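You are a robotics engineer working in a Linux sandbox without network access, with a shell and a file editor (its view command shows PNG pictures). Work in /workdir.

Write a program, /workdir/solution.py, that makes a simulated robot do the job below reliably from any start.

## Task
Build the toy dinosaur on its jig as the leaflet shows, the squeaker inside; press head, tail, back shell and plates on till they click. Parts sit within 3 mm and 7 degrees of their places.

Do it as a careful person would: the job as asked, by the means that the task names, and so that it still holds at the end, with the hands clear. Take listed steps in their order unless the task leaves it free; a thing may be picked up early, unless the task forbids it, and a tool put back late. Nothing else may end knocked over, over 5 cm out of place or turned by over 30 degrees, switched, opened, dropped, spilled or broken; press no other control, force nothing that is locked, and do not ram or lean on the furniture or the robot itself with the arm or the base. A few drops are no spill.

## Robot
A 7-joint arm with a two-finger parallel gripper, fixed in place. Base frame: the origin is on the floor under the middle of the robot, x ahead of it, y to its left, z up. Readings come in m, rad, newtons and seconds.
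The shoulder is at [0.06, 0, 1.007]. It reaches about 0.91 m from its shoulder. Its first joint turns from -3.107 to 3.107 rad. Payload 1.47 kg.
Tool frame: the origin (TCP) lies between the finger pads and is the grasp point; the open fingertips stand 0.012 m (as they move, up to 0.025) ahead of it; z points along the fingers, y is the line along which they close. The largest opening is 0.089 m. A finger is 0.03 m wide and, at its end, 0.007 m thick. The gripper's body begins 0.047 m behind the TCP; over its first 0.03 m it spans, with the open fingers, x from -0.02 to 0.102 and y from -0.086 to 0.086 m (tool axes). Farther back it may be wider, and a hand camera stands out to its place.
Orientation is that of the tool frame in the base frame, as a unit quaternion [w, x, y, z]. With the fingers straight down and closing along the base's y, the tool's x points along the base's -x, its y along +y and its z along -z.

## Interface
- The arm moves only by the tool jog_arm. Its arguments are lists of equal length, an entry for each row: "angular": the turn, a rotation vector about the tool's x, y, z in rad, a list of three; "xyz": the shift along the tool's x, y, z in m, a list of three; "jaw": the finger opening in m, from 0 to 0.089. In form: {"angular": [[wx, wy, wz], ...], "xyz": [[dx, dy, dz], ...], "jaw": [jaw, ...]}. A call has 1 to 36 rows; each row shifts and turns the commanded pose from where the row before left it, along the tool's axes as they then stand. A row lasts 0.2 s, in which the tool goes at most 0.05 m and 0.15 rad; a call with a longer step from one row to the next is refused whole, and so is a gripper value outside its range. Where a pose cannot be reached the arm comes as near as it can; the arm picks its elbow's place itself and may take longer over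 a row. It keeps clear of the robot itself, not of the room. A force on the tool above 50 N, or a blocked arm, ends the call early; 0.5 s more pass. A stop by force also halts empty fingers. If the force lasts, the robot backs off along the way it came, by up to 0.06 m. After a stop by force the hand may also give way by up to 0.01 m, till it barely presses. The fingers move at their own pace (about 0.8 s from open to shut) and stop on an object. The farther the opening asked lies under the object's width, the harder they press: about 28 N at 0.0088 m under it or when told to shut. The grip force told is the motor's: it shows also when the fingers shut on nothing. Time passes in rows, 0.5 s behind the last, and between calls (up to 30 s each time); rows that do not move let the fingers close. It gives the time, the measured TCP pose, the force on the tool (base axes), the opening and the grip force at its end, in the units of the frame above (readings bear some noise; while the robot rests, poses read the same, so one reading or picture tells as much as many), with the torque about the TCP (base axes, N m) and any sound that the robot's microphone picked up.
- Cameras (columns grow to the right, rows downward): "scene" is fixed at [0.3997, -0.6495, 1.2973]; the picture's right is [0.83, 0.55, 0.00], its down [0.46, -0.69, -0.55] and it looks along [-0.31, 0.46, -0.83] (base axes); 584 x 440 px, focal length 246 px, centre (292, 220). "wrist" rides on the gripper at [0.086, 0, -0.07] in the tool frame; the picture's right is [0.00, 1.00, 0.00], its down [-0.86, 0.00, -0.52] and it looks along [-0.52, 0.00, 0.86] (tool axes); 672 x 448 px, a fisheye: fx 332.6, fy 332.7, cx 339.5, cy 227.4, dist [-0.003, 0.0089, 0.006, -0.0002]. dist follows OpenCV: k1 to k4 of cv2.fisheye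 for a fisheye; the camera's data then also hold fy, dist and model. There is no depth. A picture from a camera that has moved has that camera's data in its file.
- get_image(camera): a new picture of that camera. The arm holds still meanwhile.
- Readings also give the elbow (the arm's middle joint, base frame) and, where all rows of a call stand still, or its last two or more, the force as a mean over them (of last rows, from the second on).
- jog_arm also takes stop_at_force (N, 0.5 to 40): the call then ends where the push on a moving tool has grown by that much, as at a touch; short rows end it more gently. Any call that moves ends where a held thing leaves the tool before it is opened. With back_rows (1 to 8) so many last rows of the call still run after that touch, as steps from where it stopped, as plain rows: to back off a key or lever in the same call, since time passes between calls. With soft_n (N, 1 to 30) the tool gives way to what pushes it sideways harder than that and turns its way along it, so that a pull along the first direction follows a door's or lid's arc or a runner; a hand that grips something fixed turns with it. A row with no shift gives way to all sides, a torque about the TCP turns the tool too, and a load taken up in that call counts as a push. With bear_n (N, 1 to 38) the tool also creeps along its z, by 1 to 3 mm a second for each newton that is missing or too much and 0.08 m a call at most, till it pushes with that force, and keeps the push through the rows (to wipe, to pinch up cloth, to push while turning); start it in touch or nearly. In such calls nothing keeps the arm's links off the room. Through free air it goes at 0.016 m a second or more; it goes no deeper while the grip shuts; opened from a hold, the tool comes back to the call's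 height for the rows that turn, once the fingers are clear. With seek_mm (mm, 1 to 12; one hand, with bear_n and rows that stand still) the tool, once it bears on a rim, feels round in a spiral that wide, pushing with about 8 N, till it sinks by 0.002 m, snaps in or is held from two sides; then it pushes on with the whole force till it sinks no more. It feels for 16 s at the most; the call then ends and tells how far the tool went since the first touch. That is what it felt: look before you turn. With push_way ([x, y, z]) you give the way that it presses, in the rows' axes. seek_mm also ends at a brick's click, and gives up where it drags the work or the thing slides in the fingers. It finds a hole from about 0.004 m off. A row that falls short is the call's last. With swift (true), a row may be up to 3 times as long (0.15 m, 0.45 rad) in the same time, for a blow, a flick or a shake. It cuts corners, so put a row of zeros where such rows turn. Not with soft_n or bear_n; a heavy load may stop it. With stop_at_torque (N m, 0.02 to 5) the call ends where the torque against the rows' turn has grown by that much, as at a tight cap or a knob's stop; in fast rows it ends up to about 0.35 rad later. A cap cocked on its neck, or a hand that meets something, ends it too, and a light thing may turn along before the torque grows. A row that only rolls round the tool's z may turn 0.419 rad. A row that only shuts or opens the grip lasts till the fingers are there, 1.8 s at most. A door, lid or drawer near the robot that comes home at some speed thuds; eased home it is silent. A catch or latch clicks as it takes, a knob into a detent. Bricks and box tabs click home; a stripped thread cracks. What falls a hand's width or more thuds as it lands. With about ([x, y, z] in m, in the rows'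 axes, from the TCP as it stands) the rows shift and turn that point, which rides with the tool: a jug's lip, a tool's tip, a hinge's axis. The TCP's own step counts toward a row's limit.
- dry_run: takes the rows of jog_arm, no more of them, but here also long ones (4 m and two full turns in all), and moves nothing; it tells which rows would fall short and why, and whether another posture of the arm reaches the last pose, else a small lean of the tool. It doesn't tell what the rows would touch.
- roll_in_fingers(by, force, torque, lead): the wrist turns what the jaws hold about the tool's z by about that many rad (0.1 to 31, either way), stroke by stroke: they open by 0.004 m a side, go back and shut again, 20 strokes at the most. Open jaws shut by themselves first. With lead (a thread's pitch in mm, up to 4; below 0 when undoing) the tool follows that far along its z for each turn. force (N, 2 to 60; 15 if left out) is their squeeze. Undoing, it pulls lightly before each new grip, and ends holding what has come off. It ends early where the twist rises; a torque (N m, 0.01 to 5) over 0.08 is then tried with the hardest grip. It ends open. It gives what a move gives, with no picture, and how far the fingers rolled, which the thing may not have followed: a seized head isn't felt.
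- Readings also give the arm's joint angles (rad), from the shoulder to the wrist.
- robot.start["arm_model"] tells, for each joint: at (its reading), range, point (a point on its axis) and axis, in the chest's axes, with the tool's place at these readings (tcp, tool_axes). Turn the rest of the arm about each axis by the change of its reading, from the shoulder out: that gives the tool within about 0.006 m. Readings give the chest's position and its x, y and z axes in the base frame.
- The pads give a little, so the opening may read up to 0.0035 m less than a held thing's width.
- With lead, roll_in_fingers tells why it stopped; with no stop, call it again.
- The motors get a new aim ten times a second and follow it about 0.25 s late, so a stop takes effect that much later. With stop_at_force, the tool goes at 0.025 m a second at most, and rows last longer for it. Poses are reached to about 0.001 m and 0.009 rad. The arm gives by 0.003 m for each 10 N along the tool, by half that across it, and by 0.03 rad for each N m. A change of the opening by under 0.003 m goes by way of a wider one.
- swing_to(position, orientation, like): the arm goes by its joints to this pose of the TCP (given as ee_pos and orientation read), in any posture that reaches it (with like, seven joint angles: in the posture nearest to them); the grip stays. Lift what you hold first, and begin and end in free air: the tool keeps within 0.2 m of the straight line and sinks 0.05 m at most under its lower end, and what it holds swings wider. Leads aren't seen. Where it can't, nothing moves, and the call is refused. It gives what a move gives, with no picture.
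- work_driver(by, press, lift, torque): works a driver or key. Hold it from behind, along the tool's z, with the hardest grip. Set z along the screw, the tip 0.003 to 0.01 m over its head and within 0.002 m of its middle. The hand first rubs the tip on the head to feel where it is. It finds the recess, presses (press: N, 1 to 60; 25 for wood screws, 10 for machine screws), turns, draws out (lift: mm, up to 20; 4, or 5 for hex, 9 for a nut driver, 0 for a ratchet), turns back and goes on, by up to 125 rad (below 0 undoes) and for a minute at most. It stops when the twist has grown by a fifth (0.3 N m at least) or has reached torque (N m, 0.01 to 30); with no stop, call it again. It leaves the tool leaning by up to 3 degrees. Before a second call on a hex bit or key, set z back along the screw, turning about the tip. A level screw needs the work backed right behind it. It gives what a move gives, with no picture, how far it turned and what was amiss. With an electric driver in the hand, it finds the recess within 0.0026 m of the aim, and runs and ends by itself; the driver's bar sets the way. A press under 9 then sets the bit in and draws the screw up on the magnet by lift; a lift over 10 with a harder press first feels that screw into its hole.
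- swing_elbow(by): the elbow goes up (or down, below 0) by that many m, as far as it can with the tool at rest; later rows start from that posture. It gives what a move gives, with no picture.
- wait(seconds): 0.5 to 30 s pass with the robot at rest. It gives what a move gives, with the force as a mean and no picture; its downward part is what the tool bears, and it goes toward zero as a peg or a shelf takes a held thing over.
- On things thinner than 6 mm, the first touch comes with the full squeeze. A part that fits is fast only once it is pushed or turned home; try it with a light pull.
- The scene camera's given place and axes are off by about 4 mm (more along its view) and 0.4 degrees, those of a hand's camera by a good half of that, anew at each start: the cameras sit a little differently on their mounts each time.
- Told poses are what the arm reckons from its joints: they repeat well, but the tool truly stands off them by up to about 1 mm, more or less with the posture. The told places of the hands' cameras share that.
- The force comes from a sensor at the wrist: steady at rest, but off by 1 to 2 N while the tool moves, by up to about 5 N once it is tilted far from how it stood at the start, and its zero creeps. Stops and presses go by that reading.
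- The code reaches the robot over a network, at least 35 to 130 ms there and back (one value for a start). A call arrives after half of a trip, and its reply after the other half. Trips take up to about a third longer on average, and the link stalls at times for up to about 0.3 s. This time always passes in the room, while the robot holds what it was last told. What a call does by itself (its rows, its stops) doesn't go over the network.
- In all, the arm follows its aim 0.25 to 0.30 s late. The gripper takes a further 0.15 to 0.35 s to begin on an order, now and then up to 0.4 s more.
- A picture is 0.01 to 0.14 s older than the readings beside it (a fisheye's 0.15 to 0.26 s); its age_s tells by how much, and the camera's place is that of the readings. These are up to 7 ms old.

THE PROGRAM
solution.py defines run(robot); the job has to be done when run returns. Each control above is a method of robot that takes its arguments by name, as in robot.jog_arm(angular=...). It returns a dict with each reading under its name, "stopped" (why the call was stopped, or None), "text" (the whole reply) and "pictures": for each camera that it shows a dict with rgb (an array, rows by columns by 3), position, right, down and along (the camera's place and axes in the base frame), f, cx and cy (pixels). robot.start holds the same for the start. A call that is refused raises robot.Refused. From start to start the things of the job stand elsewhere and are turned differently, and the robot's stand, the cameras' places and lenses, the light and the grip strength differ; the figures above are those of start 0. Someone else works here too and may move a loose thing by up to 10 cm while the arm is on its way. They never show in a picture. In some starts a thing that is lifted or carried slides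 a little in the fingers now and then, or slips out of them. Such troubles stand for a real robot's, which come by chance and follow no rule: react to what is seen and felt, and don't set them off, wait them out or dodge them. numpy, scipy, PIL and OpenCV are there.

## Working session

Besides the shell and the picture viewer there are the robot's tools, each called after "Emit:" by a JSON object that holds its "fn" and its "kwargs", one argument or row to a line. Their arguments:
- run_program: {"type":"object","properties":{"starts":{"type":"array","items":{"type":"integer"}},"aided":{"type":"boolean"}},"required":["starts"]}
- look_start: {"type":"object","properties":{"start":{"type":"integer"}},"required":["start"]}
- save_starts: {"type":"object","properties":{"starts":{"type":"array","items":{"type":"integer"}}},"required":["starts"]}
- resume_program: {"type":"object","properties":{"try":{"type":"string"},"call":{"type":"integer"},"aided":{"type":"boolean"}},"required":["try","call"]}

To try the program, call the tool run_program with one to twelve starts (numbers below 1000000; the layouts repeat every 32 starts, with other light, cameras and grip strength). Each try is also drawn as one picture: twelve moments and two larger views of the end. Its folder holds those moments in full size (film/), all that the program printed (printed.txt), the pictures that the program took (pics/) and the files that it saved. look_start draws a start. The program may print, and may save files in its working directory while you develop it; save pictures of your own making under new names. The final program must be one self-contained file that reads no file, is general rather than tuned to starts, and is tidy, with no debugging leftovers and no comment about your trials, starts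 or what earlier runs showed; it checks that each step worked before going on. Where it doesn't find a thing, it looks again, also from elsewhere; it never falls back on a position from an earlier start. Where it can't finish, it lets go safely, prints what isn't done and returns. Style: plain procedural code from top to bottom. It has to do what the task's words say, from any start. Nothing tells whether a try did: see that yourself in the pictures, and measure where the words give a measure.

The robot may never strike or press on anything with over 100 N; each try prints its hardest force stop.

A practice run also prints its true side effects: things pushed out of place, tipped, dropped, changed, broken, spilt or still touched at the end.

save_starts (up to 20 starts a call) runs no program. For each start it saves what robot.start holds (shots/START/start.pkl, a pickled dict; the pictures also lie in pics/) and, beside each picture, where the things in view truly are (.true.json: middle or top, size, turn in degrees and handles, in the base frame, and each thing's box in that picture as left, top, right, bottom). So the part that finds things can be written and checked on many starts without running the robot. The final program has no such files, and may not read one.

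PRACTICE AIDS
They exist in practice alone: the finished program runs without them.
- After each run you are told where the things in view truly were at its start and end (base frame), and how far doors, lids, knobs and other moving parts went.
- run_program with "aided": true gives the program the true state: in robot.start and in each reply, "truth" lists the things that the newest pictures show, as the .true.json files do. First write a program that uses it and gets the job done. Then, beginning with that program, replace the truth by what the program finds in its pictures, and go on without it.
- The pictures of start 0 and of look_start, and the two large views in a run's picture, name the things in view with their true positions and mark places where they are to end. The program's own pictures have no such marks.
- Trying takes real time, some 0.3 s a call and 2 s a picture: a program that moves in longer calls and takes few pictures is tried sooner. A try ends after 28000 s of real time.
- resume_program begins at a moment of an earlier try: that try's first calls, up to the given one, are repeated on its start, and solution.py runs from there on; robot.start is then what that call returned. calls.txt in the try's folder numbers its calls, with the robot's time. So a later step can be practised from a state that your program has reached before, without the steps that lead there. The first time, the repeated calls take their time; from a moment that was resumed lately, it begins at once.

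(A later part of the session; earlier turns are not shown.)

```bash
cd /workdir && cat src/e_room.py src/f_motion.py; cat dev/trace.py dev/roll.py dev/drop.py dev/cfg.py; ls; ls runs 2>/dev/null | tail -20
```

```text
# ---------------------------------------------------------------- the room: what is where, and what is free

def new_thing(kind, T, quality=1.0):
    return {"kind": kind, "shape": state["shapes"][kind], "T": T, "quality": quality, "built": False, "sure": False,
            "likeness": {kind: quality}, "fitted": False, "looks": 0, "failures": 0, "stops": ()}


def things(*kinds, but=()):
    return [thing for thing in state["things"]
            if (not kinds or thing["kind"] in kinds) and not any(thing is other for other in but)]


def loose(*kinds):
    return [thing for thing in things(*kinds) if not thing["built"] and thing["kind"] not in FOOTPRINTS]


def toy():
    """The jig and all that is built on it."""
    return [thing for thing in things() if thing["built"] or thing["kind"] == "jig"]


def built():
    return [thing for thing in things() if thing["built"]]


def skin_of(thing):
    return carry(thing["T"], thing["shape"]["skin"])


def on_toy(part):
    """Whether a loose part touches one that is built in, or lies over the jig's rings."""
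    rings = carry(things("jig")[0]["T"], [(x * MM, y * MM, 20 * MM) for x, y in LEG_SPOTS])
    skin = cKDTree(skin_of(part))
    return skin.query(rings)[0].min() < 16 * MM or any(skin.query(skin_of(thing))[0].min() < 3 * MM for thing in built())


def quality_of(thing):
    return thing["quality"]


def members(group):
    return [(thing["shape"], thing["T"]) for thing in group]


def middle_of(thing):
    return carry(thing["T"], thing["shape"]["middle"])


def floor_under(points):
    """The height of the flat top (table, jig, tray or board) under each point."""
    heights = np.full(len(points), state["table_height"])
    for thing in things(*FLAT_TOPS):
        local = carry(inverse(thing["T"]), points) / MM
        for a, b, y, top in FLAT_TOPS[thing["kind"]]:
            inside = (np.abs(local[:, 0]) < a) & (np.abs(local[:, 1] - y) < b)
            heights[inside] = np.maximum(heights[inside], thing["T"][2, 3] + top * MM)
    return heights


def over_jig(points):
    a, b = FLAT_TOPS["jig"][0][:2]
    return np.all(np.abs(carry(inverse(things("jig")[0]["T"]), points)[..., :2]) < np.array([a, b]) * MM, -1)


def beyond_table(points):
    """How far each point lies past the table's far edge or its sides, where walls may stand."""
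    local = carry(inverse(state["table"]), points)
    return np.maximum(local[:, 0] - state["table_size"][0], np.abs(local[:, 1]) - state["table_size"][1])


def map_points(cell=CELL, count=MAP_CELLS, middle=(0, 0), z=0.0):
    steps = (np.arange(count) - count / 2 + 0.5) * cell
    x, y = np.meshgrid(steps + middle[0], steps + middle[1], indexing="ij")
    return np.dstack([x, y, np.full_like(x, z)])


def map_cells(points):
    return tuple(np.clip(points[:, :2] / CELL + MAP_CELLS / 2, 0, MAP_CELLS - 1).astype(int).T)


def height_map(group):
    heights = np.zeros((MAP_CELLS, MAP_CELLS), np.float32)
    for points in map(skin_of, group):
        np.maximum.at(heights, map_cells(points), points[:, 2].astype(np.float32))
    return heights


def skyline(but=(), least=TRAVEL_HEIGHT):
    """A map of the heights that the arm has to stay above while it travels."""
    heights = np.maximum(state["walls"], height_map(things(but=but))).clip(state["table_height"] + least - 0.015)
    return cv2.dilate(heights, cv2.getStructuringElement(cv2.MORPH_ELLIPSE, (7, 7))) + 0.015


def hand_cloud(gap):
    """Points all over the hand and what it holds, in the tool frame."""
    points = np.vstack([np.stack(np.meshgrid(*[np.linspace(a, b, int((b - a) / 0.025) + 2) for a, b in zip(low, high)]), -1).reshape(-1, 3)
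                        for low, high in hand_boxes(gap)])
    return np.vstack([points, points * [1, -1, 1]])


def arm_cloud(T, elbow, wrist):
    """Points round the forearm and the wrist."""
    spine = np.vstack([np.linspace(elbow, wrist, 10), np.linspace(wrist, T[:3, 3] - HAND_LENGTH * T[:3, 2], 3)])
    rays = unit(np.array([(x, y, z) for x in (-1, 0, 1) for y in (-1, 0, 1) for z in (-1, 0)], float))
    return (spine[:, None] + 0.065 * rays).reshape(-1, 3)


def headroom(sky, cloud, T, elbow, wrist):
    """How far the hand's points and the arm stay above the skyline."""
    points = np.vstack([carry(T, cloud), arm_cloud(T, elbow, wrist)])
    return np.min(points[:, 2] - sky[map_cells(points)])


def surroundings(point, but=()):
    """The surface points of all things near a point, each with the extra distance to keep from it."""
    clouds = [np.zeros((0, 4))]
    for thing in things(but=but):
        if thing["quality"] > 0.45 and np.linalg.norm(middle_of(thing) - point) < thing["shape"]["radius"] + 0.35:
            points = skin_of(thing)
            clouds.append(np.column_stack([points, np.full(len(points), 0.008 if thing["kind"] == "leaflet" else 0.0)]))
    cloud = np.vstack(clouds)
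    low = (cloud[:, 2] < point[2] - 0.06) | ((cloud[:, 2] < point[2]) & (np.linalg.norm(cloud[:, :3] - point, axis=1) > 0.2))
    return cloud[~low]


def box_distances(points, boxes):
    """Signed distances (boxes by points) of tool-frame points from the hand's boxes and their mirror images."""
    points = np.column_stack([points[:, 0], np.abs(points[:, 1]), points[:, 2]]).astype(np.float32)
    outside = np.maximum(boxes[:, :1].astype(np.float32) - points, points - boxes[:, 1:].astype(np.float32))
    return np.linalg.norm(np.maximum(outside, 0), axis=2) + np.minimum(outside.max(2), 0)


def floor_room(T, gap):
    """How far the hand stays above the flat tops; the parts behind the fingers count as larger."""
    corners = hand_boxes(gap)[:, np.array(list(np.ndindex(2, 2, 2))), [0, 1, 2]].reshape(-1, 3)
    corners = carry(T, np.vstack([corners, corners * [1, -1, 1]]))
    return np.min((corners[:, 2] - floor_under(corners)).reshape(2, -1, 8) - FLOOR_SLACK[:, None])


def clearance(T, gap, cloud):
    """The least distance between the hand and its surroundings."""
    boxes, least, local = hand_boxes(gap), floor_room(T, gap), carry(inverse(T), cloud[:, :3])
    for group in (slice(0, 3), slice(3, None)):
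        low, high = boxes[group, 0].min(0) - 0.015, boxes[group, 1].max(0) + 0.015
        near = np.all((local < high) & (local > [low[0], -high[1], low[2]]), 1)
        if near.any():
            least = min(least, np.min(box_distances(local[near], boxes[group]) - HAND_SLACK[group, None] - cloud[near, 3]))
    return least


# ---------------------------------------------------------------- moving

def note(reply):
    """Keeps what a reply tells of the arm, and counts the catches that snap shut or pop open."""
    if "orientation" in reply:
        w, x, y, z = reply["orientation"]
        state["tool"] = pose(reply["ee_pos"], Rotation.from_quat([x, y, z, w]).as_matrix())
        state["gap"], state["joints"] = reply["finger_gap"], np.array(reply["joint angles"])
    heard = str(reply.get("heard"))
    state["clicks"] = state.get("clicks", 0) + heard.count("snap") - heard.count("pop")
    return reply


def between(a, b, share):
    return pose(a[:3, 3] + share * (b[:3, 3] - a[:3, 3]), a[:3, :3] @ turn(share * turn_vector(inverse(a) @ b)))


def jog(poses, **options):
    """Leads the tool through these poses, a row for each."""
    steps = [inverse(a) @ b for a, b in zip([state["tool"]] + poses, poses)]
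    return note(state["robot"].jog_arm(angular=[turn_vector(step).tolist() for step in steps],
                                       xyz=[step[:3, 3].tolist() for step in steps],
                                       jaw=[float(state["jaw"])] * len(steps), **options))


def slide(T, stride=0.025, rest=0, **options):
    """Takes the tool straight to a pose, at most a stride in each row."""
    start = state["tool"]
    far, wide = np.linalg.norm(T[:3, 3] - start[:3, 3]), np.linalg.norm(turn_vector(inverse(start) @ T))
    rows = int(np.clip(np.ceil(max(far / stride, wide / 0.08)), 1, 36 - rest))
    return jog([between(start, T, (i + 1) / rows) for i in range(rows)] + [T] * rest, **options)


def set_jaw(opening):
    opening = np.clip(opening, 0, WIDE_OPEN)
    if opening != state["jaw"]:
        state["jaw"] = opening
        jog([state["tool"]])


def push_down(depth, force):
    """Lowers the tool slowly. Tells whether it met that much force on the way."""
    return bool(slide(shifted(state["tool"], -UP * depth), stride=0.003, stop_at_force=force)["stopped"])


def swing(T, joints):
    """Goes to a pose by the joints or, where the robot refuses that, by rows along the same way."""
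    x, y, z, w = Rotation.from_matrix(T[:3, :3]).as_quat().tolist()
    try:
        reply = note(state["robot"].swing_to(position=T[:3, 3].tolist(), orientation=[w, x, y, z], like=joints.tolist()))
    except state["robot"].Refused:
        rows = int(np.abs(joints - state["joints"]).sum() / 0.05) + 2
        way = [arm_at(passing)[0] for passing in np.linspace(state["joints"], joints, rows)[1:]] + [T]
        for first in range(0, len(way), 36):
            reply = jog(way[first:first + 36])
            if reply["stopped"]:
                break
    return not reply["stopped"] and miss(T) < 0.004


def miss(T):
    """How far the tool is from a pose, a radian counting as 0.1 m."""
    return np.linalg.norm(state["tool"][:3, 3] - T[:3, 3]) + 0.1 * np.linalg.norm(turn_vector(inverse(state["tool"]) @ T))


def take_view():
    note(state["robot"].wait(seconds=0.5))
    picture = note(state["robot"].get_image(camera="wrist"))["pictures"]["wrist"]
    return make_view(picture, state["tool"], state["gap"])


def downward(azimuth):
    """The tool's axes with the fingers straight down and the camera toward this azimuth."""
    return turn(UP * azimuth) @ np.diag([1.0, -1.0, -1.0])


def bearing(point):
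    return np.arctan2(point[1] - state["shoulder"][1], point[0] - state["shoulder"][0])


def aimed_at(point, distance, R):
    """The tool pose with these axes whose camera looks at the point from this far."""
    camera = pose(R=R) @ state["mount"]
    return pose(point - distance * camera[:3, 2] - camera[:3, 3], R)


def posture_cost(posture):
    """Larger for postures near full reach, near a joint's end or with the wrist straight or over."""
    joints = posture["joints"]
    return (2 * ramp(-posture["spare"], -0.02, -0.002) + 2 * ramp(abs(joints[6]), 2.5, 3.0)
            + 2 * ramp(-abs(joints[5]), -0.35, -0.1) * ramp(abs(np.sin(joints[4])), 0.05, 0.3) + ramp(abs(joints[4]), 1.2, 2.5)
            + ramp(-joints[1], 0.55, 0.9))


def nearest_posture(T, joints):
    return min(postures(T), key=lambda posture: np.abs(posture["joints"] - joints).sum(), default=None)


def carried_cloud():
    cloud, held = hand_cloud(state["gap"]), state["held"]
    return cloud if held is None else np.vstack([cloud, carry(held["in_hand"], held["shape"]["skin"][::4])])


def way_is_free(sky, cloud, a, b):
    for joints in np.linspace(a, b, int(np.abs(b - a).max() / 0.04) + 2):
        T, elbow, wrist = arm_at(joints)
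        if headroom(sky, cloud, T, elbow, wrist) < -0.003 or np.linalg.norm((T[:3, 3] - state["shoulder"])[:2]) < 0.17:
            return False
    return True


def route(sky, cloud, start, goal):
    """The lowest free way from one posture to another, as the postures to pass; None if there is none."""
    def raised(joints, lift, reach):
        T = arm_at(joints)[0]
        out = (T[:3, 3] - state["shoulder"]) * [1, 1, 0]
        for inward in np.linalg.norm(out) - min(reach, np.linalg.norm(out)) + np.array([0, 0.02, 0.05, 0.1]):
            posture = nearest_posture(shifted(T, lift * UP - inward * unit(out)), joints)
            if posture:
                return posture["joints"]
        return joints

    if way_is_free(sky, cloud, start, goal):
        return [goal]
    for lift, reach in ((0.03, 1), (0.06, 1), (0.05, 0.6), (0.1, 1), (0.1, 0.5), (0.16, 1), (0.16, 0.42), (0.3, 0.4)):
        a, b = raised(start, lift, reach), raised(goal, lift, reach)
        for stops in ([a, goal], [b, goal], [a, b, goal]):
            if all(way_is_free(sky, cloud, *leg) for leg in zip([start] + stops, stops)):
                return stops
    return None


def rise():
    """Takes the hand straight up into free air and, if it is close to a wall, away from that."""
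    sky, cloud, (T, elbow, wrist) = skyline(but=[state["held"]]), carried_cloud(), arm_at(state["joints"])
    inward = unit((state["table"][:3, 3] - T[:3, 3]) * [1, 1, 0])
    for away in np.outer((0, 0.01, 0.02, 0.04, 0.07), inward):
        lack = -headroom(sky, cloud, shifted(T, away), elbow + away, wrist + away)
        if lack < 0.5:
            break
    if 0.002 < lack < 0.5:
        slide(shifted(state["tool"], UP * min(lack + 0.004, 0.15)))
    if away.any():
        slide(shifted(state["tool"], away))


def travel(T, joints):
    """Takes the tool through free air to a pose in a given posture. Tells whether it got there."""
    rise()
    stops = route(skyline(but=[state["held"]]), carried_cloud(), state["joints"], joints)
    for stop in stops or []:
        pieces = int(np.abs(stop - state["joints"])[:6].max() / 1.1) + 1
        for passing in np.linspace(state["joints"], stop, pieces + 1)[1:]:
            if not swing(T if np.allclose(passing, joints) else arm_at(passing)[0], passing):
                return False
    return stops is not None


def screened(point, eye, group):
    return any(hidden(point[None], eye, carry(thing["T"], thing["shape"]["triangles"]))[0] for thing in group)


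def look_at(point, earlier=(), distance=0.2, tilts=(0, 0.35, 0.7, 0.95), azimuth=None):
    """Takes a picture of a point from a free place nearby, from another side than the earlier views saw it."""
    sky, cloud, out = skyline(but=[state["held"]]), carried_cloud(), bearing(point)
    screens = things("leaflet") + (built() if height_map(built())[map_cells(point[None])][0] == 0 else [])
    options = []
    for tilt in tilts:
        for side in out + 0.5 * np.arange(-5, 6):
            R = turn(tilt * np.array([np.sin(out), -np.cos(out), 0])) @ downward(side)
            along = R @ state["mount"][:3, 2]
            alike = sum(6 * ramp(-np.arccos(np.clip(along @ unit(point - camera_of(view)[:3, 3]), -1, 1)), -0.6, 0) for view in earlier)
            aside = 0 if azimuth is None else 2 * abs(wrap(side - azimuth))
            for farther in (0, 0.04, 0.09) if along[2] < -0.6 else ():
                T = aimed_at(point, distance + farther, R)
                options += [(alike + aside + 2 * abs(tilt) + 30 * farther + posture_cost(posture)
                             + 0.4 * np.abs(posture["joints"] - state["joints"]).max(), T, posture) for posture in postures(T)]
    tries = 0
    for cost, T, posture in sorted(options, key=lambda option: option[0]):
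        eye = carry(T, state["mount"][:3, 3])
        if headroom(sky, cloud, T, posture["elbow"], posture["wrist"]) > 0 and not screened(point, eye, screens):
            if travel(T, posture["joints"]):
                return take_view()
            tries += 1
            if tries == 6:
                break
    return None


# dev tracing
import pickle, time
cv2.setNumThreads(1)
np.set_printoptions(precision=1,suppress=True,linewidth=220)
KIND={'figure jig':'jig','cream belly shell':'belly','dinosaur leg':'leg','black squeaker':'squeaker','dinosaur head':'head','dinosaur tail':'tail','teal back shell':'back','small red back plate':'small plate','medium red back plate':'medium plate','large red back plate':'large plate','white parts board':'board','tray of dinosaur shells':'tray','dinosaur leaflet':'leaflet'}
LOG={'views':[],'n':0,'t':0,'calls':-1}; TF=open('trace.txt','w')
def say(*a): print(f"{LOG['t']:.0f}s c{LOG['calls']} v{len(LOG['views'])}",*a,file=TF,flush=True)
def brief(t): return None if not t else f"{t['kind']} {middle_of(t)*1000} q{t['quality']:.2f} L{np.degrees(lean(t['T'])):.0f}{' r%.0f'%np.degrees(roll_of(t['T'])) if t['kind'] in WAISTS and lean(t['T'])>0.2 else ''} h{np.degrees(heading(t['T'])):.0f}{'' if t['sure'] else ' UNSURE'}"
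def slim(): return [{k:v for k,v in t.items() if k not in('shape','views')} for t in state['things']]
def wrapf(name,after=None,before=None):
    f=globals()[name]
    def g(*a,**k):
        pre=before(*a,**k) if before else None
        r=f(*a,**k)
        if after:
            m=after(r,pre,*a,**k)
            if m is not None: say(name,m)
        return r
    globals()[name]=g
def _n(r,pre,reply):
    LOG['t']=reply.get('time_s',LOG['t']); LOG['calls']+=1; LOG['last']=dict(LOG.get('last',{}),**{k:v for k,v in reply.items() if k!='pictures'})
    if reply.get('heard'): say('HEARD',reply['heard'])
    if reply.get('stopped') and 'changed by as much' not in reply['stopped']: say('STOPPED',reply['stopped'][:150])
wrapf('note',_n)
def _v(r,pre,picture,tool,gap):
    r['n']=len(LOG['views'])
    LOG['views'].append({'picture':dict(picture,rgb=cv2.imencode('.png',picture['rgb'])[1]),'tool':tool,'gap':gap,'joints':state['joints'],'things':slim(),'mount_fix':state['mount_fix'],'truth':LOG['last'].get('truth')})
wrapf('make_view',_v)
def tdiff(t):
    tr=[x for x in (LOG['last'].get('truth') or []) if t and np.linalg.norm(middle_of(t)-x['centre'])<0.02 and KIND[x['name']] not in FOOTPRINTS]
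    x=min(tr,key=lambda x:np.linalg.norm(middle_of(t)-x['centre']),default=None)
    return '' if x is None else f" truth {KIND[x['name']] if KIND[x['name']]!=t['kind'] else ''}{(middle_of(t)-x['centre'])*1000} L{x['tilt']}"
wrapf('calibrate',lambda r,p,v:f"{r} {brief(things('jig')[0])} mount {state['mount_fix'][:3,3]*1000}")
wrapf('inspect',lambda r,p,point,colour,reach=0.07:f"{colour.split()[0]} {point*1000} r{reach} -> {brief(r)} views {len(state['last_views'])}{tdiff(r)}")
def desc(p):
    if not p: return 'NONE'
    g=p['grip']; tl=lambda T:np.degrees(np.arccos(-T[2,2].clip(-1,1)))
    return f"{'STAGE-'+p['stop'].replace(' ','')+' ' if 'stop' in p else ''}c{p['cost']:.1f}(p{p['pick']['cost']:.1f} q{p['place']['cost']:.1f}) y{g['style']} s{g['pinch'][0]*1000:.0f} d{(tip_reach(g['width'])-g['pinch'][2])*1000:.0f} t{tl(p['pick']['tool']):.0f}/{tl(p['place']['tool']):.0f} m{(p['pick']['opening']-g['width'])*500:.0f}"
wrapf('plan_step',lambda r,p,part,goals:part['kind']+' '+desc(r))
wrapf('travel',lambda r,p,T,j:None if r else 'NOROUTE' if LOG['calls']==p else f"FAILED miss {miss(T)*1000:.1f} goal {T[:3,3]*1000} j {j} at {state['joints']}",lambda *a:LOG['calls'])
wrapf('look_at',lambda r,p,point,*a,**k:None if r else f"NO VIEW {point*1000}")
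wrapf('has_stayed',lambda r,p,part:None if r and np.linalg.norm(middle_of(part)-p)<0.001 else f"{r} {(middle_of(part)-p)*1000}",lambda part:middle_of(part))
wrapf('come_down',lambda r,p,tool,o:'FAILED at %.1f'%((state['tool'][2,3]-tool[2,3])*1000) if r is None else None if r is tool and miss(tool)<0.001 else f"floor {(r[2,3]-tool[2,3])*1000:.1f} miss {(state['tool'][:3,3]-r[:3,3])*1000}")
wrapf('pick_up',lambda r,p,part,g,pick:f"{r} gap {state['gap']*1000:.1f}/{g['width']*1000:.1f}")
def _m(r,pre,part,view,s):
    d=part['in_hand']@inverse(pre); m=carry(pre,part['shape']['middle'])
    LOG['m']=f"hand q{r:.2f} {(carry(d,m)-m)*1000} {np.degrees(turn_vector(d))}"
    T=state['tool']@part['in_hand']; LOG['m']+=tdiff(dict(part,T=T))
wrapf('measure_in_hand',_m,lambda part,v,s:part['in_hand'])
wrapf('aim',lambda r,p,part,goal,b:f"{LOG.get('m')} goal {None if r is None else (r[:3,3]-goal[:3,3])*1000}")
def _p(r,pre,d,f):
    h=state['held']; LOG['push']=LOG.get('push','')+f" {f}N:{(pre-state['tool'][2,3])*1000:.1f}{'' if r else '!'}"
wrapf('push_down',_p,lambda d,f:state['tool'][2,3])
def _s(r,pre,part,goal,seen,b): return f"{'FAILED' if r is None else 'ok'} short {short_of(part,goal if r is None else r)*1000:.1f} F{LOG['last']['force']}{LOG.pop('push','')}"
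wrapf('set_in',_s,lambda *a:LOG.pop('push',''))
wrapf('hover',lambda r,p,part,g,h,a=(0,0):None if r else f"BLOCKED h{h*1000:.0f} short {short_of(part,g)*1000-8:.1f} F{LOG['last']['force']}")
wrapf('deliver',lambda r,p,*a:None if r or state['gap']<0.003 else f"FAILED gap {state['gap']*1000:.1f}")
wrapf('give_up',lambda r,p,*a:'set down' if r else f"LOST {p['kind']}",lambda part:part)
wrapf('press',lambda r,p,part:f"{part['kind']} {state['clicks']>p}{LOG.pop('push','')}",lambda *a:(LOG.pop('push',''),state['clicks'])[1])
wrapf('roll_over',lambda r,p,part,s:f"{LOG.pop('push','')} moved {LOG.pop('slid','')}",lambda *a:LOG.pop('push',''))
wrapf('slide',lambda r,p,T,**k:LOG.update(slid=f"{np.linalg.norm(state['tool'][:3,3]-p)*1000:.0f} F{LOG['last']['force']}") if k.get('stop_at_force')==14 else None,lambda *a,**k:state['tool'][:3,3])
wrapf('colour_shown',lambda r,p,*a:LOG.update(cs=r))
wrapf('sits',lambda r,p,part,place,v:None if r=='away' and not part['built'] else f"{place['kind']} {r}{'' if part['built'] else ' ADOPT'} {(inverse(goal_of(place))@part['T'])[:3,3]*1000} {np.degrees(wrap(heading(part['T'])-heading(goal_of(place)))) if place['kind'] not in ROUND else 0:.1f} cs{LOG.pop('cs',-1):.2f}")
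wrapf('locate',lambda r,p,b,v,s:'FAILED '+b[0]['kind'] if r is None else None)
wrapf('overview',lambda r,p,m:'')
wrapf('after_fall',lambda r,p,k:' | '.join(brief(t)+tdiff(t) for t in loose() if over_jig(middle_of(t))) or None)
class TimeUp(Exception): pass
def _limit(*a):
    if LOG['t']>globals().get('LIMIT',1700): raise TimeUp
wrapf('look_at',None,lambda *a,**k:_limit())
_run=run
def run(robot):
    LOG['start']={k:v for k,v in robot.start.items()}
    try: _run(robot)
    except TimeUp: print('TIME LIMIT')
    finally:
        say('END cpu',time.process_time(),'MB',__import__('resource').getrusage(0).ru_maxrss//1024,[(p['kind'],p['failures']) for p in state['places'] if p['failures']])
        LOG.update(table={k:state.get(k) for k in('table','table_size','walls')}); LOG.pop('last'); pickle.dump(LOG,open('log.pkl','wb'))


# dev: rolling experiment
def move_to(part,poses,extra=()):
    keep=GRIPS[part['kind']]; GRIPS[part['kind']]=list(extra) or keep
    plan=plan_move(part,poses,30,{}); GRIPS[part['kind']]=keep
    say('MOVE',desc(plan)); state['last_seen']=None
    if plan:
        if not(pick_up(part,plan['grip'],plan['pick']) and deliver(part,plan['place'],[])) and state['held']: give_up(part)
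        part['looks']=0
def build():
    for kind in ('head','tail'):
        part=find(kind); move_to(part,set_down(part,np.eye(3),free_spot(part)))
        for k in range(5):
            part=find(kind)
            if not part: break
            plan=plan_roll(part); state['last_seen']=None
            if plan: roll_over(part,plan)
            else: say('NO ROLL'); move_to(part,set_down(part,part['T'][:3,:3],free_spot(part)))
        find(kind)
    for kind,z in (('belly',22),('back',18)):
        part=find(kind); move_to(part,set_down(part,np.eye(3),free_spot(part)))
        part=find(kind); spot=free_spot(part)
        move_to(part,sum([set_down(part,turn([0,p,0]),spot) for p in (2.2,-2.2)],[]),[(0,0,0,x,z,56.5,(9,5)) for x in (33,-33)])
        for k in range(3):
            part=find(kind)
            if not part or lean(part['T'])<0.2: break
            plan=plan_step(part,[pose((0.5,0,2))]); state['last_seen']=None
            if plan:
                if not(pick_up(part,plan['grip'],plan['pick']) and deliver(part,plan['place'],[])) and state['held']: give_up(part)
                part['looks']=0


# dev: forced drops
JIGS={0: [0.413, -0.193], 1: [0.538, 0.188], 2: [0.463, -0.046], 3: [0.364, 0.293], 4: [0.393, -0.254], 5: [0.432, 0.293], 6: [0.503, -0.046], 7: [0.46, -0.195], 8: [0.529, 0.308], 9: [0.48, 0.312], 10: [0.388, 0.246], 11: [0.407, 0.228], 12: [0.461, -0.143], 13: [0.482, 0.18], 14: [0.461, -0.092], 15: [0.414, 0.232], 16: [0.454, -0.077], 17: [0.492, -0.148], 18: [0.447, 0.077], 19: [0.461, -0.093], 20: [0.524, -0.097], 21: [0.464, 0.178], 22: [0.374, -0.007], 23: [0.422, -0.076], 24: [0.448, 0.276], 25: [0.501, 0.295], 26: [0.431, -0.043], 27: [0.421, -0.055], 28: [0.424, 0.162], 29: [0.53, -0.267], 30: [0.375, -0.073], 31: [0.475, 0.299]}
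def layout(): return min(JIGS,key=lambda n:np.linalg.norm(things('jig')[0]['T'][:2,3]-JIGS[n]))
_deliver=deliver; RNG=[]; DROPPED=[]
def deliver(part,place,bearers):
    if not RNG: RNG.append(np.random.default_rng(SEED+layout())); say('LAYOUT',layout())
    rng=RNG[0]; kind=part['kind'].split()[-1]
    if layout() in DROP_LAYOUTS and DROPPED.count(kind)<DROP_MOST and rng.random()<DROP_P.get(kind,0):
        DROPPED.append(kind); rise()
        stops=route(skyline(but=[part]),carried_cloud(),state['joints'],place['joints'])
        if stops:
            way=np.vstack([np.linspace(a,b,int(np.linalg.norm(arm_at(a)[0][:3,3]-arm_at(b)[0][:3,3])/0.02+np.abs(a-b).sum()/0.1)+2) for a,b in zip([state['joints']]+stops,stops)])
            k=int(np.clip(rng.uniform(0,1.15)*len(way),1,len(way)-1))
            for i in range(0,max(k-3,0),30): jog([arm_at(j)[0] for j in way[i:min(i+30,k-3)]])
            state['jaw']=state['gap']+0.004
            jog([arm_at(j)[0] for j in way[max(k-3,0):k+4]]); jog([state['tool']]*3); set_jaw(0)
            say('FORCED DROP',part['kind'],state['tool'][:3,3]*1000,f'{k}/{len(way)} gap {state["gap"]*1000:.1f}')
    return _deliver(part,place,bearers)

SEED=0; DROP_LAYOUTS=(12,14,19,22,30); DROP_MOST=1; LIMIT=1900
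DROP_P={'leg':0.4,'belly':0.7,'squeaker':0.7,'head':0.8,'tail':0.8,'back':0.7,'plate':0.4}
__pycache__
dev
mk.sh
pics
runs
shots
show.sh
solution.py
src
src_v1
src_v2
start0
truth.py
023_start28
023_start29
023_start3
023_start30
023_start5
023_start8
024_start100
024_start101
024_start104
024_start109
024_start110
024_start114
024_start120
024_start121
024_start125
024_start99
025_start12
025_start14
025_start19
025_start22
```

```bash
cd /workdir && ls runs/025_start12; grep -n "" runs/025_start12/trace.txt | sed -n 60,140p | cut -c1-220; cat dev/t8.py dev/vt.py dev/ed.py dev/an.py; cat src/g_survey.py
```

```text
calls.txt
film
film.png
log.pkl
pics
printed.txt
solution.py
trace.txt
60:448s c293 v52 inspect tail [668.  170.4 752.9] r0.07 -> tail [678.2 178.2 753.1] q0.60 L0 h-61 views 3 truth [-6.8 -2.8  4.1] L81
61:464s c299 v52 roll_over  1.5N:4.6 moved 33 F[0.0, 0.7, -0.9]
62:487s c312 v56 inspect tail [678.2 178.2 753.1] r0.07 -> tail [677.5 179.1 753.1] q0.56 L0 h-61 UNSURE views 4 truth [-7.5 -1.9  4.1] L81
63:496s c318 v58 inspect tail [677.5 179.1 753.1] r0.07 -> tail [682.5 179.5 748.7] q0.76 L80 r-80 h-63 views 2 truth [-2.5 -1.5 -0.3] L81
64:505s c325 v60 inspect belly [312.1 176.5 759. ] r0.07 -> belly [311.8 175.2 758.9] q0.87 L0 h-102 views 2 truth [-1.2  0.2 -0.1] L0
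65:505s c325 v60 MOVE c0.1(p0.0 q0.0) y0 s0 d9 t0/0 m7
66:521s c335 v61 pick_up True gap 58.0/58.6
67:526s c339 v62 aim hand q0.83 [-0.2  0.1 -0.6] [ 0.1  0.3 -0. ] truth [-1.5 -0.3  0.7] L0 goal [0. 0. 0.]
68:544s c352 v64 inspect belly [602.5 -77.5 759. ] r0.07 -> belly [602.8 -77.6 758.9] q0.85 L0 h180 views 2 truth [-1.2  0.4 -0.1] L0
69:544s c352 v64 MOVE c3.4(p1.0 q1.2) y0 s0 d9 t60/66 m7
70:572s c365 v65 pick_up True gap 56.0/56.5
71:582s c373 v66 aim hand q0.78 [ 2.8 -1.4  1.3] [-0.4  0.2 -0. ] truth [-0.4  0.7 -0.7] L126 goal [0. 0. 0.]
72:615s c393 v70 inspect belly [602.5 -77.5 802.6] r0.07 -> belly [603.4 -81.5 758.6] q0.88 L180 r180 h92 UNSURE views 4 truth [-0.6  0.5 -0.4] L180
73:645s c405 v74 inspect belly [602.5 -77.5 802.6] r0.16 -> belly [603.4 -81.8 756.4] q0.80 L180 r-180 h92 UNSURE views 4 truth [-0.6  0.2 -2.6] L180
74:676s c417 v78 inspect belly [603.4 -81.8 756.4] r0.07 -> belly [603.2 -81.7 758.7] q0.89 L180 r180 h92 UNSURE views 4 truth [-0.8  0.3 -0.3] L180
75:676s c417 v78 plan_step belly STAGE-tipped c18.1(p1.8 q0.8) y5 s-10 d5 t75/53 m7
76:718s c427 v79 come_down floor 0.0 miss [0.3 0.5 0.2]
77:724s c431 v79 pick_up False gap 71.6/57.3
78:749s c447 v83 inspect belly [603.1 -81.6 757.9] r0.07 -> belly [602.5 -82.4 758.6] q0.90 L180 r180 h92 UNSURE views 4 truth [-1.5 -0.4 -0.4] L180
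79:768s c459 v87 inspect belly [602.5 -82.4 758.6] r0.07 -> belly [602.4 -82.3 758.7] q0.90 L180 r180 h92 UNSURE views 4 truth [-1.6 -0.3 -0.3] L180
80:768s c459 v87 plan_step belly STAGE-tipped c17.7(p1.9 q0.9) y5 s-10 d9 t75/53 m7
81:811s c469 v88 come_down floor 0.0 miss [-0.   0.2  0.9]
82:816s c473 v88 pick_up False gap 71.6/57.3
83:840s c489 v92 inspect belly [602.4 -82.3 758. ] r0.07 -> belly [601.5 -83.2 758.7] q0.89 L180 r180 h93 UNSURE views 4 truth [-0.5 -0.2 -0.3] L180
84:858s c501 v96 inspect belly [601.5 -83.2 758.7] r0.07 -> belly [601.4 -83.2 758.7] q0.89 L180 r180 h93 UNSURE views 4 truth [-0.6 -0.2 -0.3] L180
85:858s c501 v96 plan_step belly STAGE-tipped c17.6(p1.8 q0.9) y5 s-10 d9 t75/53 m7
86:900s c511 v97 come_down floor 0.0 miss [-0.1  0.7  0.8]
87:906s c515 v97 pick_up False gap 71.6/57.3
88:917s c525 v99 inspect back [483.6 253.8 768.1] r0.07 -> back [485.2 255.9 768.1] q0.72 L0 h23 views 2 truth [-0.8 -0.1  3.1] L0
89:917s c525 v99 MOVE c3.0(p0.7 q1.0) y0 s-8 d6 t45/45 m7
90:937s c534 v100 come_down floor 0.0 miss [ 0.1  0.7 -0.2]
91:941s c537 v100 pick_up True gap 58.8/59.0
92:948s c543 v101 aim hand q0.84 [-0.   0.2 -0.6] [0.2 0.2 0.4] truth [-2.3  0.2  3.8] L1 goal [0. 0. 0.]
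93:968s c556 v103 inspect back [847.5 267.5 764.1] r0.07 -> back [848.9 266.6 764.1] q0.92 L0 h0 views 2 truth [-1.1 -0.4  3.1] L0
94:968s c556 v103 MOVE c5.2(p1.9 q1.6) y0 s0 d5 t60/66 m7
95:984s c564 v104 come_down floor 0.0 miss [-0.4 -0.4  0.1]
96:988s c567 v104 pick_up True gap 54.3/56.5
97:994s c569 v104 HEARD thud
98:994s c569 v104 STOPPED stopped in row 18: the held thing left the tool; the commanded pose is now the measured one
99:994s c569 v104 travel FAILED miss 276.4 goal [817.7 267.5 888.5] j [ 0.6  1.1  0.   1.   1.4 -0.5  2. ] at [ 0.6  1.1  0.   1.   1.6 -0.5 -0.6]
100:994s c570 v104 give_up LOST back
101:1020s c582 v107 inspect back [849.7 251.9 755. ] r0.16 -> back [889.  348.5 764.5] q0.64 L0 h137 views 3 truth [8.  2.5 3.5] L180
102:1056s c591 v110 inspect back [889.  348.5 764.5] r0.07 -> None views 3
103:1095s c600 v113 inspect back [889.  348.5 764.5] r0.16 -> None views 3
104:1128s c607 v115 inspect back [ 603.5 -277.4  754. ] r0.07 -> leg [ 602.2 -275.6  753.6] q0.84 L1 h-56 views 2 truth [-0.8  0.4 -0.4] L0
105:1140s c613 v117 inspect back [ 415.7 -416.   762.6] r0.07 -> leg [ 415.2 -412.2  759.1] q0.70 L0 h-35 views 2 truth [-0.8 -0.2 -0.9] L0
106:1157s c625 v121 overview 
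107:1210s c635 v124 inspect back [892.8 352.9 764.1] r0.07 -> None views 3
108:1242s c647 v127 inspect back [892.8 352.9 764.1] r0.16 -> None views 3
109:1267s c654 v129 inspect back [ 544.7 -318.2  762.6] r0.07 -> leg [ 543.3 -316.2  759.6] q0.81 L1 h-42 views 2 truth [-0.7 -0.2 -0.4] L0
110:1282s c660 v131 inspect back [ 333.5 -137.6  754. ] r0.07 -> leg [ 335.4 -136.8  753.4] q0.83 L2 h-33 views 2 truth [-1.6  0.2 -0.6] L0
111:1290s c666 v133 inspect back [ 389.  -145.7  764.4] r0.1 -> leg [ 335.4 -137.1  752.8] q0.82 L0 h93 views 2 truth [-1.6 -0.1 -1.2] L0
112:1303s c675 v136 inspect back [428.4 -55.4 764.4] r0.1 -> None views 3
113:1319s c684 v139 inspect back [ 529.  -144.8  764.4] r0.1 -> None views 3
114:1332s c690 v141 inspect back [ 489.6 -235.   764.4] r0.1 -> leg [ 543.8 -317.1  758.7] q0.84 L1 h-159 views 2 truth [-0.2 -1.1 -1.3] L0
115:1351s c699 v144 inspect back [ 377.5 -612.5  755. ] r0.17 -> None views 3
116:1358s c705 v146 inspect back [ 377.5 -380.   755. ] r0.17 -> leg [ 415.3 -412.3  758.1] q0.78 L0 h49 views 2 truth [-0.7 -0.3 -1.9] L0
117:1383s c711 v148 inspect back [ 377.5 -147.5  755. ] r0.17 -> leg [ 335.2 -137.3  752.3] q0.82 L1 h-81 views 2 truth [-1.8 -0.3 -1.7] L0
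118:1414s c720 v151 inspect back [377.5  85.  755. ] r0.17 -> None views 3
119:1429s c723 v152 travel NOROUTE
120:1433s c726 v153 inspect back [377.5 317.5 755. ] r0.17 -> head [327.4 362.  754.7] q0.79 L0 h-179 views 2 truth [-1.6 -1.  -0.3] L0
121:1454s c736 v156 inspect back [ 665.  -612.5  755. ] r0.17 -> None views 3
122:1464s c742 v158 inspect back [ 665. -380.  755.] r0.17 -> leg [ 601.1 -275.5  753.8] q0.79 L0 h17 views 2 truth [-1.9  0.5 -0.2] L0
123:1481s c748 v160 inspect back [ 665.  -147.5  755. ] r0.17 -> leg [ 602.8 -276.3  753.8] q0.80 L0 h-0 views 2 truth [-0.2 -0.3 -0.2] L0
124:1497s c754 v162 inspect back [ 562.4 -289.7  785. ] r0.07 -> leg [ 542.8 -317.2  758.3] q0.84 L0 h5 views 2 truth [-1.2 -1.2 -1.7] L0
125:1526s c766 v165 inspect back [665.  85. 755.] r0.17 -> tail [681.8 180.4 748. ] q0.78 L81 r-81 h-63 views 3 truth [-3.2 -0.6 -1. ] L81
126:1539s c772 v167 inspect back [665.  317.5 755. ] r0.17 -> tail [683.3 178.3 748.3] q0.76 L79 r-79 h-63 views 2 truth [-1.7 -2.7 -0.7] L81
127:1539s c772 v167 look_at NO VIEW [ 952.5 -612.5  755. ]
128:1539s c772 v167 look_at NO VIEW [ 952.5 -612.5  755. ]
129:1539s c772 v167 look_at NO VIEW [ 952.5 -612.5  755. ]
130:1539s c772 v167 look_at NO VIEW [ 952.5 -612.5  755. ]
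131:1539s c772 v167 inspect back [ 952.5 -612.5  755. ] r0.17 -> None views 0
132:1554s c783 v170 inspect back [ 952.5 -380.   755. ] r0.17 -> None views 3
133:1565s c793 v173 inspect back [ 952.5 -147.5  755. ] r0.17 -> None views 3
134:1582s c804 v176 inspect back [952.5  85.  755. ] r0.17 -> None views 3
135:1593s c812 v178 inspect back [952.5 317.5 755. ] r0.17 -> back [884.3 345.7 773.4] q0.69 L12 r10 h139 views 2 truth [ 3.3 -0.3 12.4] L180
136:1593s c812 v178 plan_step back NONE
137:1629s c818 v180 inspect back [884.3 345.7 773.4] r0.07 -> back [883.5 347.4 772.5] q0.65 L21 r21 h137 views 2 truth [ 2.5  1.4 11.5] L180
138:1629s c818 v180 plan_step back NONE
139:1656s c824 v182 inspect back [883.5 347.4 772.5] r0.07 -> back [883.3 347.8 772.3] q0.64 L21 r21 h137 views 2 truth [ 2.3  1.8 11.3] L180
140:1656s c824 v182 plan_step back NONE
exec(open('/workdir/dev/vt.py').read())
def desc(p):
    if not p: return 'NONE'
    g=p['grip']; tl=lambda T:np.degrees(np.arccos(-T[2,2].clip(-1,1)))
    return f"{p.get('stop','')} c{p['cost']:.1f}(p{p['pick']['cost']:.1f} q{p['place']['cost']:.1f}) y{g['style']} s{g['pinch'][0]*1000:.0f} d{(tip_reach(g['width'])-g['pinch'][2])*1000:.0f} t{tl(p['pick']['tool']):.0f}/{tl(p['place']['tool']):.0f} m{(p['pick']['opening']-g['width'])*500:.0f}"
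def restore(tag,ns):
    L=runlog(tag); V=[getview(L,n) for n in ns]
    for t in things(): t.setdefault('stops',())
    for t in built():
        p=min((p for p in state['places'] if p['kind']==t['kind'] and not p['part']),key=lambda p:0 if t['kind'] not in PLATES+('leg',) else np.linalg.norm((things(p['on'])[0]['T']@p['offset'])[:3,3]-t['T'][:3,3])); p['part']=t
    return L,V
def truths(v,near,r=0.15): return [(KIND[x['name']],(np.array(x['centre'])*1000).round().tolist(),x['tilt']) for x in v['truth'] if np.linalg.norm(x['centre']-near)<r and KIND[x['name']] not in FOOTPRINTS]
if __name__=='__main__':
    L,V=restore('022_start8',[127,128]); t0=time.time(); seen=find_parts(V,np.array([.728,.345,.745]),0.07,True); print([brief(t) for t in seen],time.time()-t0)
    part=seen[-1]; print(desc(plan_step(part,[goal_of([p for p in state['places'] if not p['part']][0])])),time.time()-t0)
    L,V=restore('022_start5',[56,57]); t0=time.time(); print([brief(t) for t in find_parts(V,np.array([.464,.283,.75]),0.07,True)],time.time()-t0)
    import re
    l=[x for x in open('/workdir/runs/022_start29/trace.txt') if 'head' in x or 'inspect teal' in x]
    print(''.join(x[:130]+'\n' for x in l[4:12]))
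import numpy as np, cv2, pickle, glob, sys, time
from scipy.spatial.transform import Rotation
from scipy import ndimage
from scipy.optimize import least_squares
np.set_printoptions(precision=4,suppress=True,linewidth=200)
for f in sorted(glob.glob('/workdir/src/*.py')): exec(compile(open(f).read(),f,'exec'))
state.update(mount_fix=np.eye(4),mat=None,calibrated=False)
SH=build_shapes()
def loadview(f):
    r=pickle.load(open(f,'rb')); return make_view(r['pictures']['wrist'],pose(*r['pose']) if 'pose' in r else np.eye(4),r.get('gap',0.089))
def overlay(view,items,z=4,pad=12,box=None,match=None):
    lines=[contour(s,T,view,[o for o in items if o[1] is not T],spacing=2.0) for s,T in items]
    uv=np.vstack([l['uv'] for l in lines])
    if box is None:
        c=(uv.min(0)+uv.max(0))/2; h=(uv.max(0)-uv.min(0))/2+pad
    else: c=(uv.min(0)+uv.max(0))/2 if len(uv) else np.array([336,224]); h=np.array(box)/2
    lo=np.round(c-h); W,H=(2*h*z).astype(int)
    M=np.float32([[z,0,-lo[0]*z],[0,z,-lo[1]*z]])
    im=cv2.warpAffine(view['rgb'],M,(W,H),flags=cv2.INTER_CUBIC)
    for l in lines:
        for p,o in zip((l['uv']-lo)*z,l['outline']): cv2.circle(im,(int(round(p[0])),int(round(p[1]))),1,(255,255,0) if o else (255,0,255),-1)
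    return im[::-1,::-1]
def mont(ims,cols,out='/workdir/pics/a.png'):
    H=max(i.shape[0] for i in ims);W=max(i.shape[1] for i in ims)
    ims=[np.pad(i,((0,H-i.shape[0]),(0,W-i.shape[1]),(0,0))) for i in ims]
    while len(ims)%cols: ims.append(np.zeros_like(ims[0]))
    cv2.imwrite(out,np.vstack([np.hstack(ims[i:i+cols]) for i in range(0,len(ims),cols)])[:,:,::-1])
KIND={'figure jig':'jig','cream belly shell':'belly','dinosaur leg':'leg','black squeaker':'squeaker','dinosaur head':'head','dinosaur tail':'tail','teal back shell':'back','small red back plate':'small plate','medium red back plate':'medium plate','large red back plate':'large plate','white parts board':'board','tray of dinosaur shells':'tray','dinosaur leaflet':'leaflet'}
class FakeRobot: pass
def loadlog(f,tags=None):
    L=pickle.load(open(f,'rb')); r=FakeRobot(); r.start=L['start']
    global build_shapes
    keep=build_shapes; build_shapes=lambda: SH
    set_up(r); build_shapes=keep
    if state.get('mat') is None: state['mat']=mat_colour(L['start']['pictures']['wrist']['rgb'])
    views=[]
    for v in L['views']:
        if tags is None or v['tag'] in tags:
            w=make_view(v['picture'],v['tool'],v['gap']); w['tag']=v['tag']; views.append(w)
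    return L,views
def over(s): return loadlog(glob.glob(f'/workdir/runs/01[678]_start{s}/log.pkl')[0])
def compare(L,verbose=False,found=None):
    out=[]; P=[t for t in (found or things()) if t['kind'] not in FOOTPRINTS]; used=set()
    for t in L['truth']:
        k=KIND[t['name']]
        if k in FOOTPRINTS: continue
        d=[np.linalg.norm(middle_of(p)-t['centre']) for p in P]; i=int(np.argmin(d)) if d else -1
        if i<0 or d[i]>0.02: out.append(f"MISS {k} {t['centre']} tilt{t['tilt']}"); continue
        used.add(i); p=P[i]; tl=np.degrees(lean(p['T']))
        dy=np.degrees(wrap(heading(p['T'])-np.radians(t['yaw']+(180 if k in('belly','head') else 0))))
        if k in TWO_WAY or k=='belly': dy=(dy+90)%180-90
        if k in ROUND or t['tilt']>30: dy=0
        if verbose or p['kind']!=k or d[i]>0.008 or abs(tl-t['tilt'])>25 or p['quality']<0.55 or (abs(dy)>15 and k not in PLATES):
            out.append(f"{k}->{p['kind'] if p['kind']!=k else ''} q{p['quality']:.2f} {d[i]*1000:.0f}mm tilt{t['tilt']}/{tl:.0f} dy{dy:.0f}")
    out+=[f"EXTRA {p['kind']} {middle_of(p).round(3)} q{p['quality']:.2f}" for i,p in enumerate(P) if i not in used]
    return out
_LOGS={}
def runlog(tag):
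    f=glob.glob(f'/workdir/runs/{tag}/log.pkl')[-1] if '_' in str(tag) else sorted(glob.glob(f'/workdir/runs/*_start{tag}/log.pkl'))[-1]
    L=pickle.load(open(f,'rb')); r=FakeRobot(); r.start=L['start']
    global build_shapes
    keep=build_shapes; build_shapes=lambda: SH
    set_up(r); build_shapes=keep
    state.update(L['table']); state['calibrated']=True
    return L
def getview(L,n,restore=True):
    v=L['views'][n]; p=dict(v['picture'],rgb=cv2.imdecode(v['picture']['rgb'],1))
    if restore:
        state['mount_fix']=v['mount_fix']; state['things']=[dict({'fitted':False},**t,shape=SH[t['kind']]) for t in v['things']]
        state.update(tool=v['tool'],gap=v['gap'],joints=v['joints'])
    w=make_view(p,v['tool'],v['gap']); w['truth']=v.get('truth'); w['n']=n; return w
def crop(view,point,half=50,z=4,items=()):
    c=pixels(view,np.array([point],float))[0]; lo=np.round(c-half)
    im=cv2.warpAffine(view['rgb'],np.float32([[z,0,-lo[0]*z],[0,z,-lo[1]*z]]),(int(2*half*z),)*2,flags=cv2.INTER_CUBIC)
    for s,T in items:
        l=contour(s,T,view,[o for o in items if o[1] is not T],spacing=2.5)
        for p,o in zip((l['uv']-lo)*z,l['outline']): cv2.circle(im,(int(round(p[0])),int(round(p[1]))),1,(255,255,0) if o else (255,0,255),-1)
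    im=np.ascontiguousarray(im[::-1,::-1]); cv2.putText(im,str(view.get('n','')),(4,16),0,0.55,(255,255,255),1)
    return im
def brief(t): return None if not t else f"{t['kind']} {(middle_of(t)*1000).round(1)} q{t['quality']:.2f} L{np.degrees(lean(t['T'])):.0f} h{np.degrees(heading(t['T'])):.0f}{'' if t['sure'] else ' UNSURE'}"
def sub(p,a,b):
    p='/workdir/'+(p if '/' in p else 'src/'+p); s=open(p).read(); assert s.count(a)==1,(p,a,s.count(a)); open(p,'w').write(s.replace(a,b))
import sys,re,glob
def odd(l):
    w=l.split(); f=w[3] if len(w)>3 else ''
    q=re.search(r' q([0-9.]+) ',l)
    if f in('overview','calibrate'): return f=='overview' and int(w[2][1:])>6 or 'False' in l
    if f=='HEARD': return w[4]!='snap'
    if f=='inspect': return 'None' in l or 'UNSURE' in l or 'views 2' not in l or 'truth' not in l or re.search(r'truth [a-z]',l) or float(q.group(1))<0.62
    if f=='plan_step': return 'NONE' in l or 'RAIL' in l or 'STAGE' in l or float(re.search(r' c([0-9.]+)\(',l).group(1))>3
    if f=='LAYOUT': return False
    if f=='come_down': return 'FAILED' in l
    if f=='pick_up': return 'False' in l
    if f=='aim':
        v=[[float(x) for x in g.split()] for g in re.findall(r'\[([^\]]*)\]',l)]
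        return 'None' in l or float(q.group(1))<0.5 or max(map(abs,v[0]))>3.5 or max(map(abs,v[1]))>5 or max(map(abs,v[-1]))>2 or (len(v)==4 and max(map(abs,v[2][:2]))>3)
    if f=='set_in': return 'FAILED' in l or l.count('3N')>1
    if f=='press': return 'False' in l or 'plate' in l
    if f=='sits': return 'home' not in l
    return True
run=sys.argv[1]
for s in sys.argv[2:]:
    lines=open(glob.glob(f'/workdir/runs/{run}_start{s}/trace.txt')[0]).read().splitlines(); print('==',s); last=None; cur=''; shown=''
    for l in lines:
        if ' plan_step ' in l: cur=l
        if odd(l):
            k=' '.join(l.split()[3:])
            if cur and cur!=shown and l!=cur and 'inspect' not in l: print('  (',' '.join(cur.split()[4:]),')')
            if 'inspect' not in l: shown=cur
            if k!=last: print(re.sub(r'\[ ','[',re.sub(r' +',' ',l))[:170])
            last=k


# ---------------------------------------------------------------- finding the table and the big things on it

def seen_from_above(views, images, grid):
    """Each view's image laid onto a grid of points, and where the view shows those points."""
    places = [pixels(view, grid) for view in views]
    shown = np.array([sample(view["open"], uv) > 0.99 for view, uv in zip(views, places)], np.float32)
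    return np.array([sample(image, uv) for image, uv in zip(images, places)]) * shown, shown


def colour_from_above(views, colour, grid):
    layers, shown = seen_from_above(views, [view["maps"][colour] for view in views], grid)
    return layers.sum(0) / np.maximum(shown.sum(0), 1)


def find_table(views):
    """Fits a rectangle to the mat; its x points away from the robot."""
    grid = map_points(z=state["table_height"])
    mat = (colour_from_above(views, "mat", grid) > 0.5).astype(np.uint8)
    count, labels = cv2.connectedComponents(cv2.morphologyEx(mat, cv2.MORPH_OPEN, np.ones((7, 7))))
    if count < 2:
        return False
    sizes = np.bincount(labels.ravel())[1:]
    points = grid[np.isin(labels, 1 + np.flatnonzero(sizes > 0.15 * sizes.max()))]
    (x, y), size, angle = cv2.minAreaRect(points[:, :2].astype(np.float32))
    yaw = np.radians(angle) + (np.pi / 2 if size[0] > size[1] else 0)
    yaw += np.pi if np.cos(yaw - bearing((x, y))) < 0 else 0
    state.update(table=flat_pose(x, y, state["table_height"], yaw), table_size=np.sort(size) / 2)
    walled = beyond_table(grid.reshape(-1, 3)).reshape(grid.shape[:2]) > -0.005
    state["walls"] = np.where(walled, 3.0, state["table_height"]).astype(np.float32)
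    return True


def on_table(points, border=0.02):
    return np.all(np.abs(carry(inverse(state["table"]), points)[..., :2]) < state["table_size"] - border, -1)


def turned_grid(reach, cell, yaw):
    """The coordinates (mm) of a square of cells, in axes that are turned by yaw."""
    return (map_points(cell, 2 * int(reach / cell) + 1) @ turn(UP * yaw) / MM).transpose(2, 0, 1)[:2]


def correlate(layer, kernel):
    return cv2.filter2D(layer, -1, kernel.astype(np.float32), borderType=cv2.BORDER_CONSTANT)


def match_footprint(kind, views):
    """Where on the table a big thing's footprint fits best."""
    grid = map_points(CELL, 290, state["table"][:2, 3], state["table_height"] + (0 if kind == "leaflet" else 0.01))
    bare = floor_under(grid.reshape(-1, 3)).reshape(grid.shape[:2]) == state["table_height"]
    layers = {colour: colour_from_above(views, colour, grid) * (on_table(grid) & bare) for colour, _, _ in FOOTPRINTS[kind]}
    best = (0, None)
    for yaw in np.radians(np.arange(0, 360 if kind == "leaflet" else 180, 3)):
        x, y = turned_grid(1.2 * MM * max(outer[0] for _, outer, _ in FOOTPRINTS[kind]) + 0.01, CELL, yaw)
        score = 1
        for colour, *oblongs in FOOTPRINTS[kind]:
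            outer, inner = (ramp(np.minimum(a - np.abs(x), b - np.abs(y - middle)), -2.5, 2.5) * (a > 0) for a, b, middle in oblongs)
            score = score * correlate(layers[colour], outer * (1 - inner) / np.sum(outer * (1 - inner)))
        if score.max() > best[0]:
            place = grid.reshape(-1, 3)[score.argmax()]
            best = (score.max(), flat_pose(place[0], place[1], state["table_height"], yaw))
    return best


def fit_flat(kind, T, views, doubt=0.006):
    """Fits a thing that stands flat on the table. Returns its pose and the fit's quality."""
    shape = state["shapes"][kind]
    motion, quality = fit([(shape, T)], views, [doubt, doubt, 1e-4, 1e-4, 1e-4, 8 * doubt])
    return motion @ T, quality


def reversed_ends(kind, T):
    """The pose in which a part looks nearly the same but has its mark at the other end."""
    if kind in ROUND:
        return T @ pose(2 * state["shapes"][kind]["middle"], turn([np.pi, 0, 0]))
    return T @ flat_pose(0, 0, 0, np.pi)


def mark_seen(kind, T, views):
    """Above 0 where the views show the mark at its place, below 0 where they show that place plain."""
    place, radius, image = MARKS[kind]
    disc = np.array([(x, y, 0) for x in range(-4, 5) for y in range(-4, 5) if x * x + y * y <= 17])
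    spots, votes = carry(T, (place + disc * radius / 4) * MM), [0.0]
    for view in views:
        eye, uv = camera_of(view)[:3, 3], pixels(view, spots)
        facing = unit(eye - spots.mean(0)) @ T[:3, 2]
        free = (sample(view["open"], uv) > 0.99) & ~hidden(spots + 2 * MM * T[:3, 2], eye, carry(T, state["shapes"][kind]["triangles"]))
        if facing > 0.25 and free.mean() > 0.7:
            low, high = np.percentile(sample(view[image], uv)[free], (30, 92))
            votes.append(min(2 * facing, 1) * np.clip((high - low) / MARK_CONTRAST - 1, -1, 1))
    return sum(votes)


def right_way_round(kind, T, views):
    """The pose with the mark at the end where it shows, and how sure that is."""
    vote = mark_seen(kind, T, views) - mark_seen(kind, reversed_ends(kind, T), views)
    return (T if vote >= 0 else reversed_ends(kind, T)), abs(vote)


def find_big_things(views):
    """Finds the leaflet, the tray, the parts board and the jig."""
    state["things"] = things(but=things(*FOOTPRINTS))
    for kind in FOOTPRINTS:
        score, T = match_footprint(kind, views)
        if score > 0.45:
            fits = [fit_flat(kind, T @ flat_pose(0, 0, 0, yaw), views) for yaw in ((0, np.pi) if kind == "board" else (0,))]
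            T, quality = max(fits, key=lambda found: found[1])
            state["things"].append(new_thing(kind, right_way_round(kind, T, views)[0] if kind == "jig" else T, quality))


def overlook(azimuth, tilt):
    """The tool's pose and posture for a view over the table from high up, near the robot."""
    out = np.array([np.cos(azimuth), np.sin(azimuth), 0])
    place = state["shoulder"] + 0.42 * out + UP * (0.36 - SHOULDER_HEIGHT)
    T = pose(place, turn(tilt * np.cross(out, UP)) @ downward(azimuth))
    return T, min(postures(T), key=lambda posture: abs(posture["joints"][4]))["joints"]


def overview(move):
    """Pictures of the whole table, taken from above everything on it."""
    middle, views = bearing(state["table"][:3, 3]), []
    way = 1 if bearing(state["tool"][:3, 3]) < middle else -1
    for offset, tilt in ((-0.85, 0.65), (-0.3, 0.85), (0.3, 0.5), (0.85, 0.7)):
        move(*overlook(middle + way * offset, tilt))
        views.append(take_view())
    return views


def first_look():
    """Finds the table from high up, before anything is known of what stands on it. Returns the pictures."""
    slide(shifted(state["tool"], UP * max(0.0, state["table_height"] + 0.36 - state["tool"][2, 3])))
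    for azimuth in np.multiply((0.6, 0, -1), bearing(state["tool"][:3, 3])):
        swing(*overlook(azimuth, 0.75))
        views = [take_view()]
        if find_table(views):
            views += overview(swing)
            find_table(views)
            return views
    return []


def calibrate(views):
    """Corrects the camera's mount, and the jig's pose with it, from views of the jig from several sides."""
    jig = things("jig")[0]
    for widths in ((9, 6, 4, 3, 2), (2, 1.5, 1, 1)):
        motion, jig["quality"] = fit(members([jig]), views, [0.006, 0.006, 0.001, 1e-4, 1e-4, 0.03], widths=widths, calibrate=True)
        jig["T"] = motion @ jig["T"]
    state["calibrated"] = jig["quality"] > 0.55
    return state["calibrated"]
```

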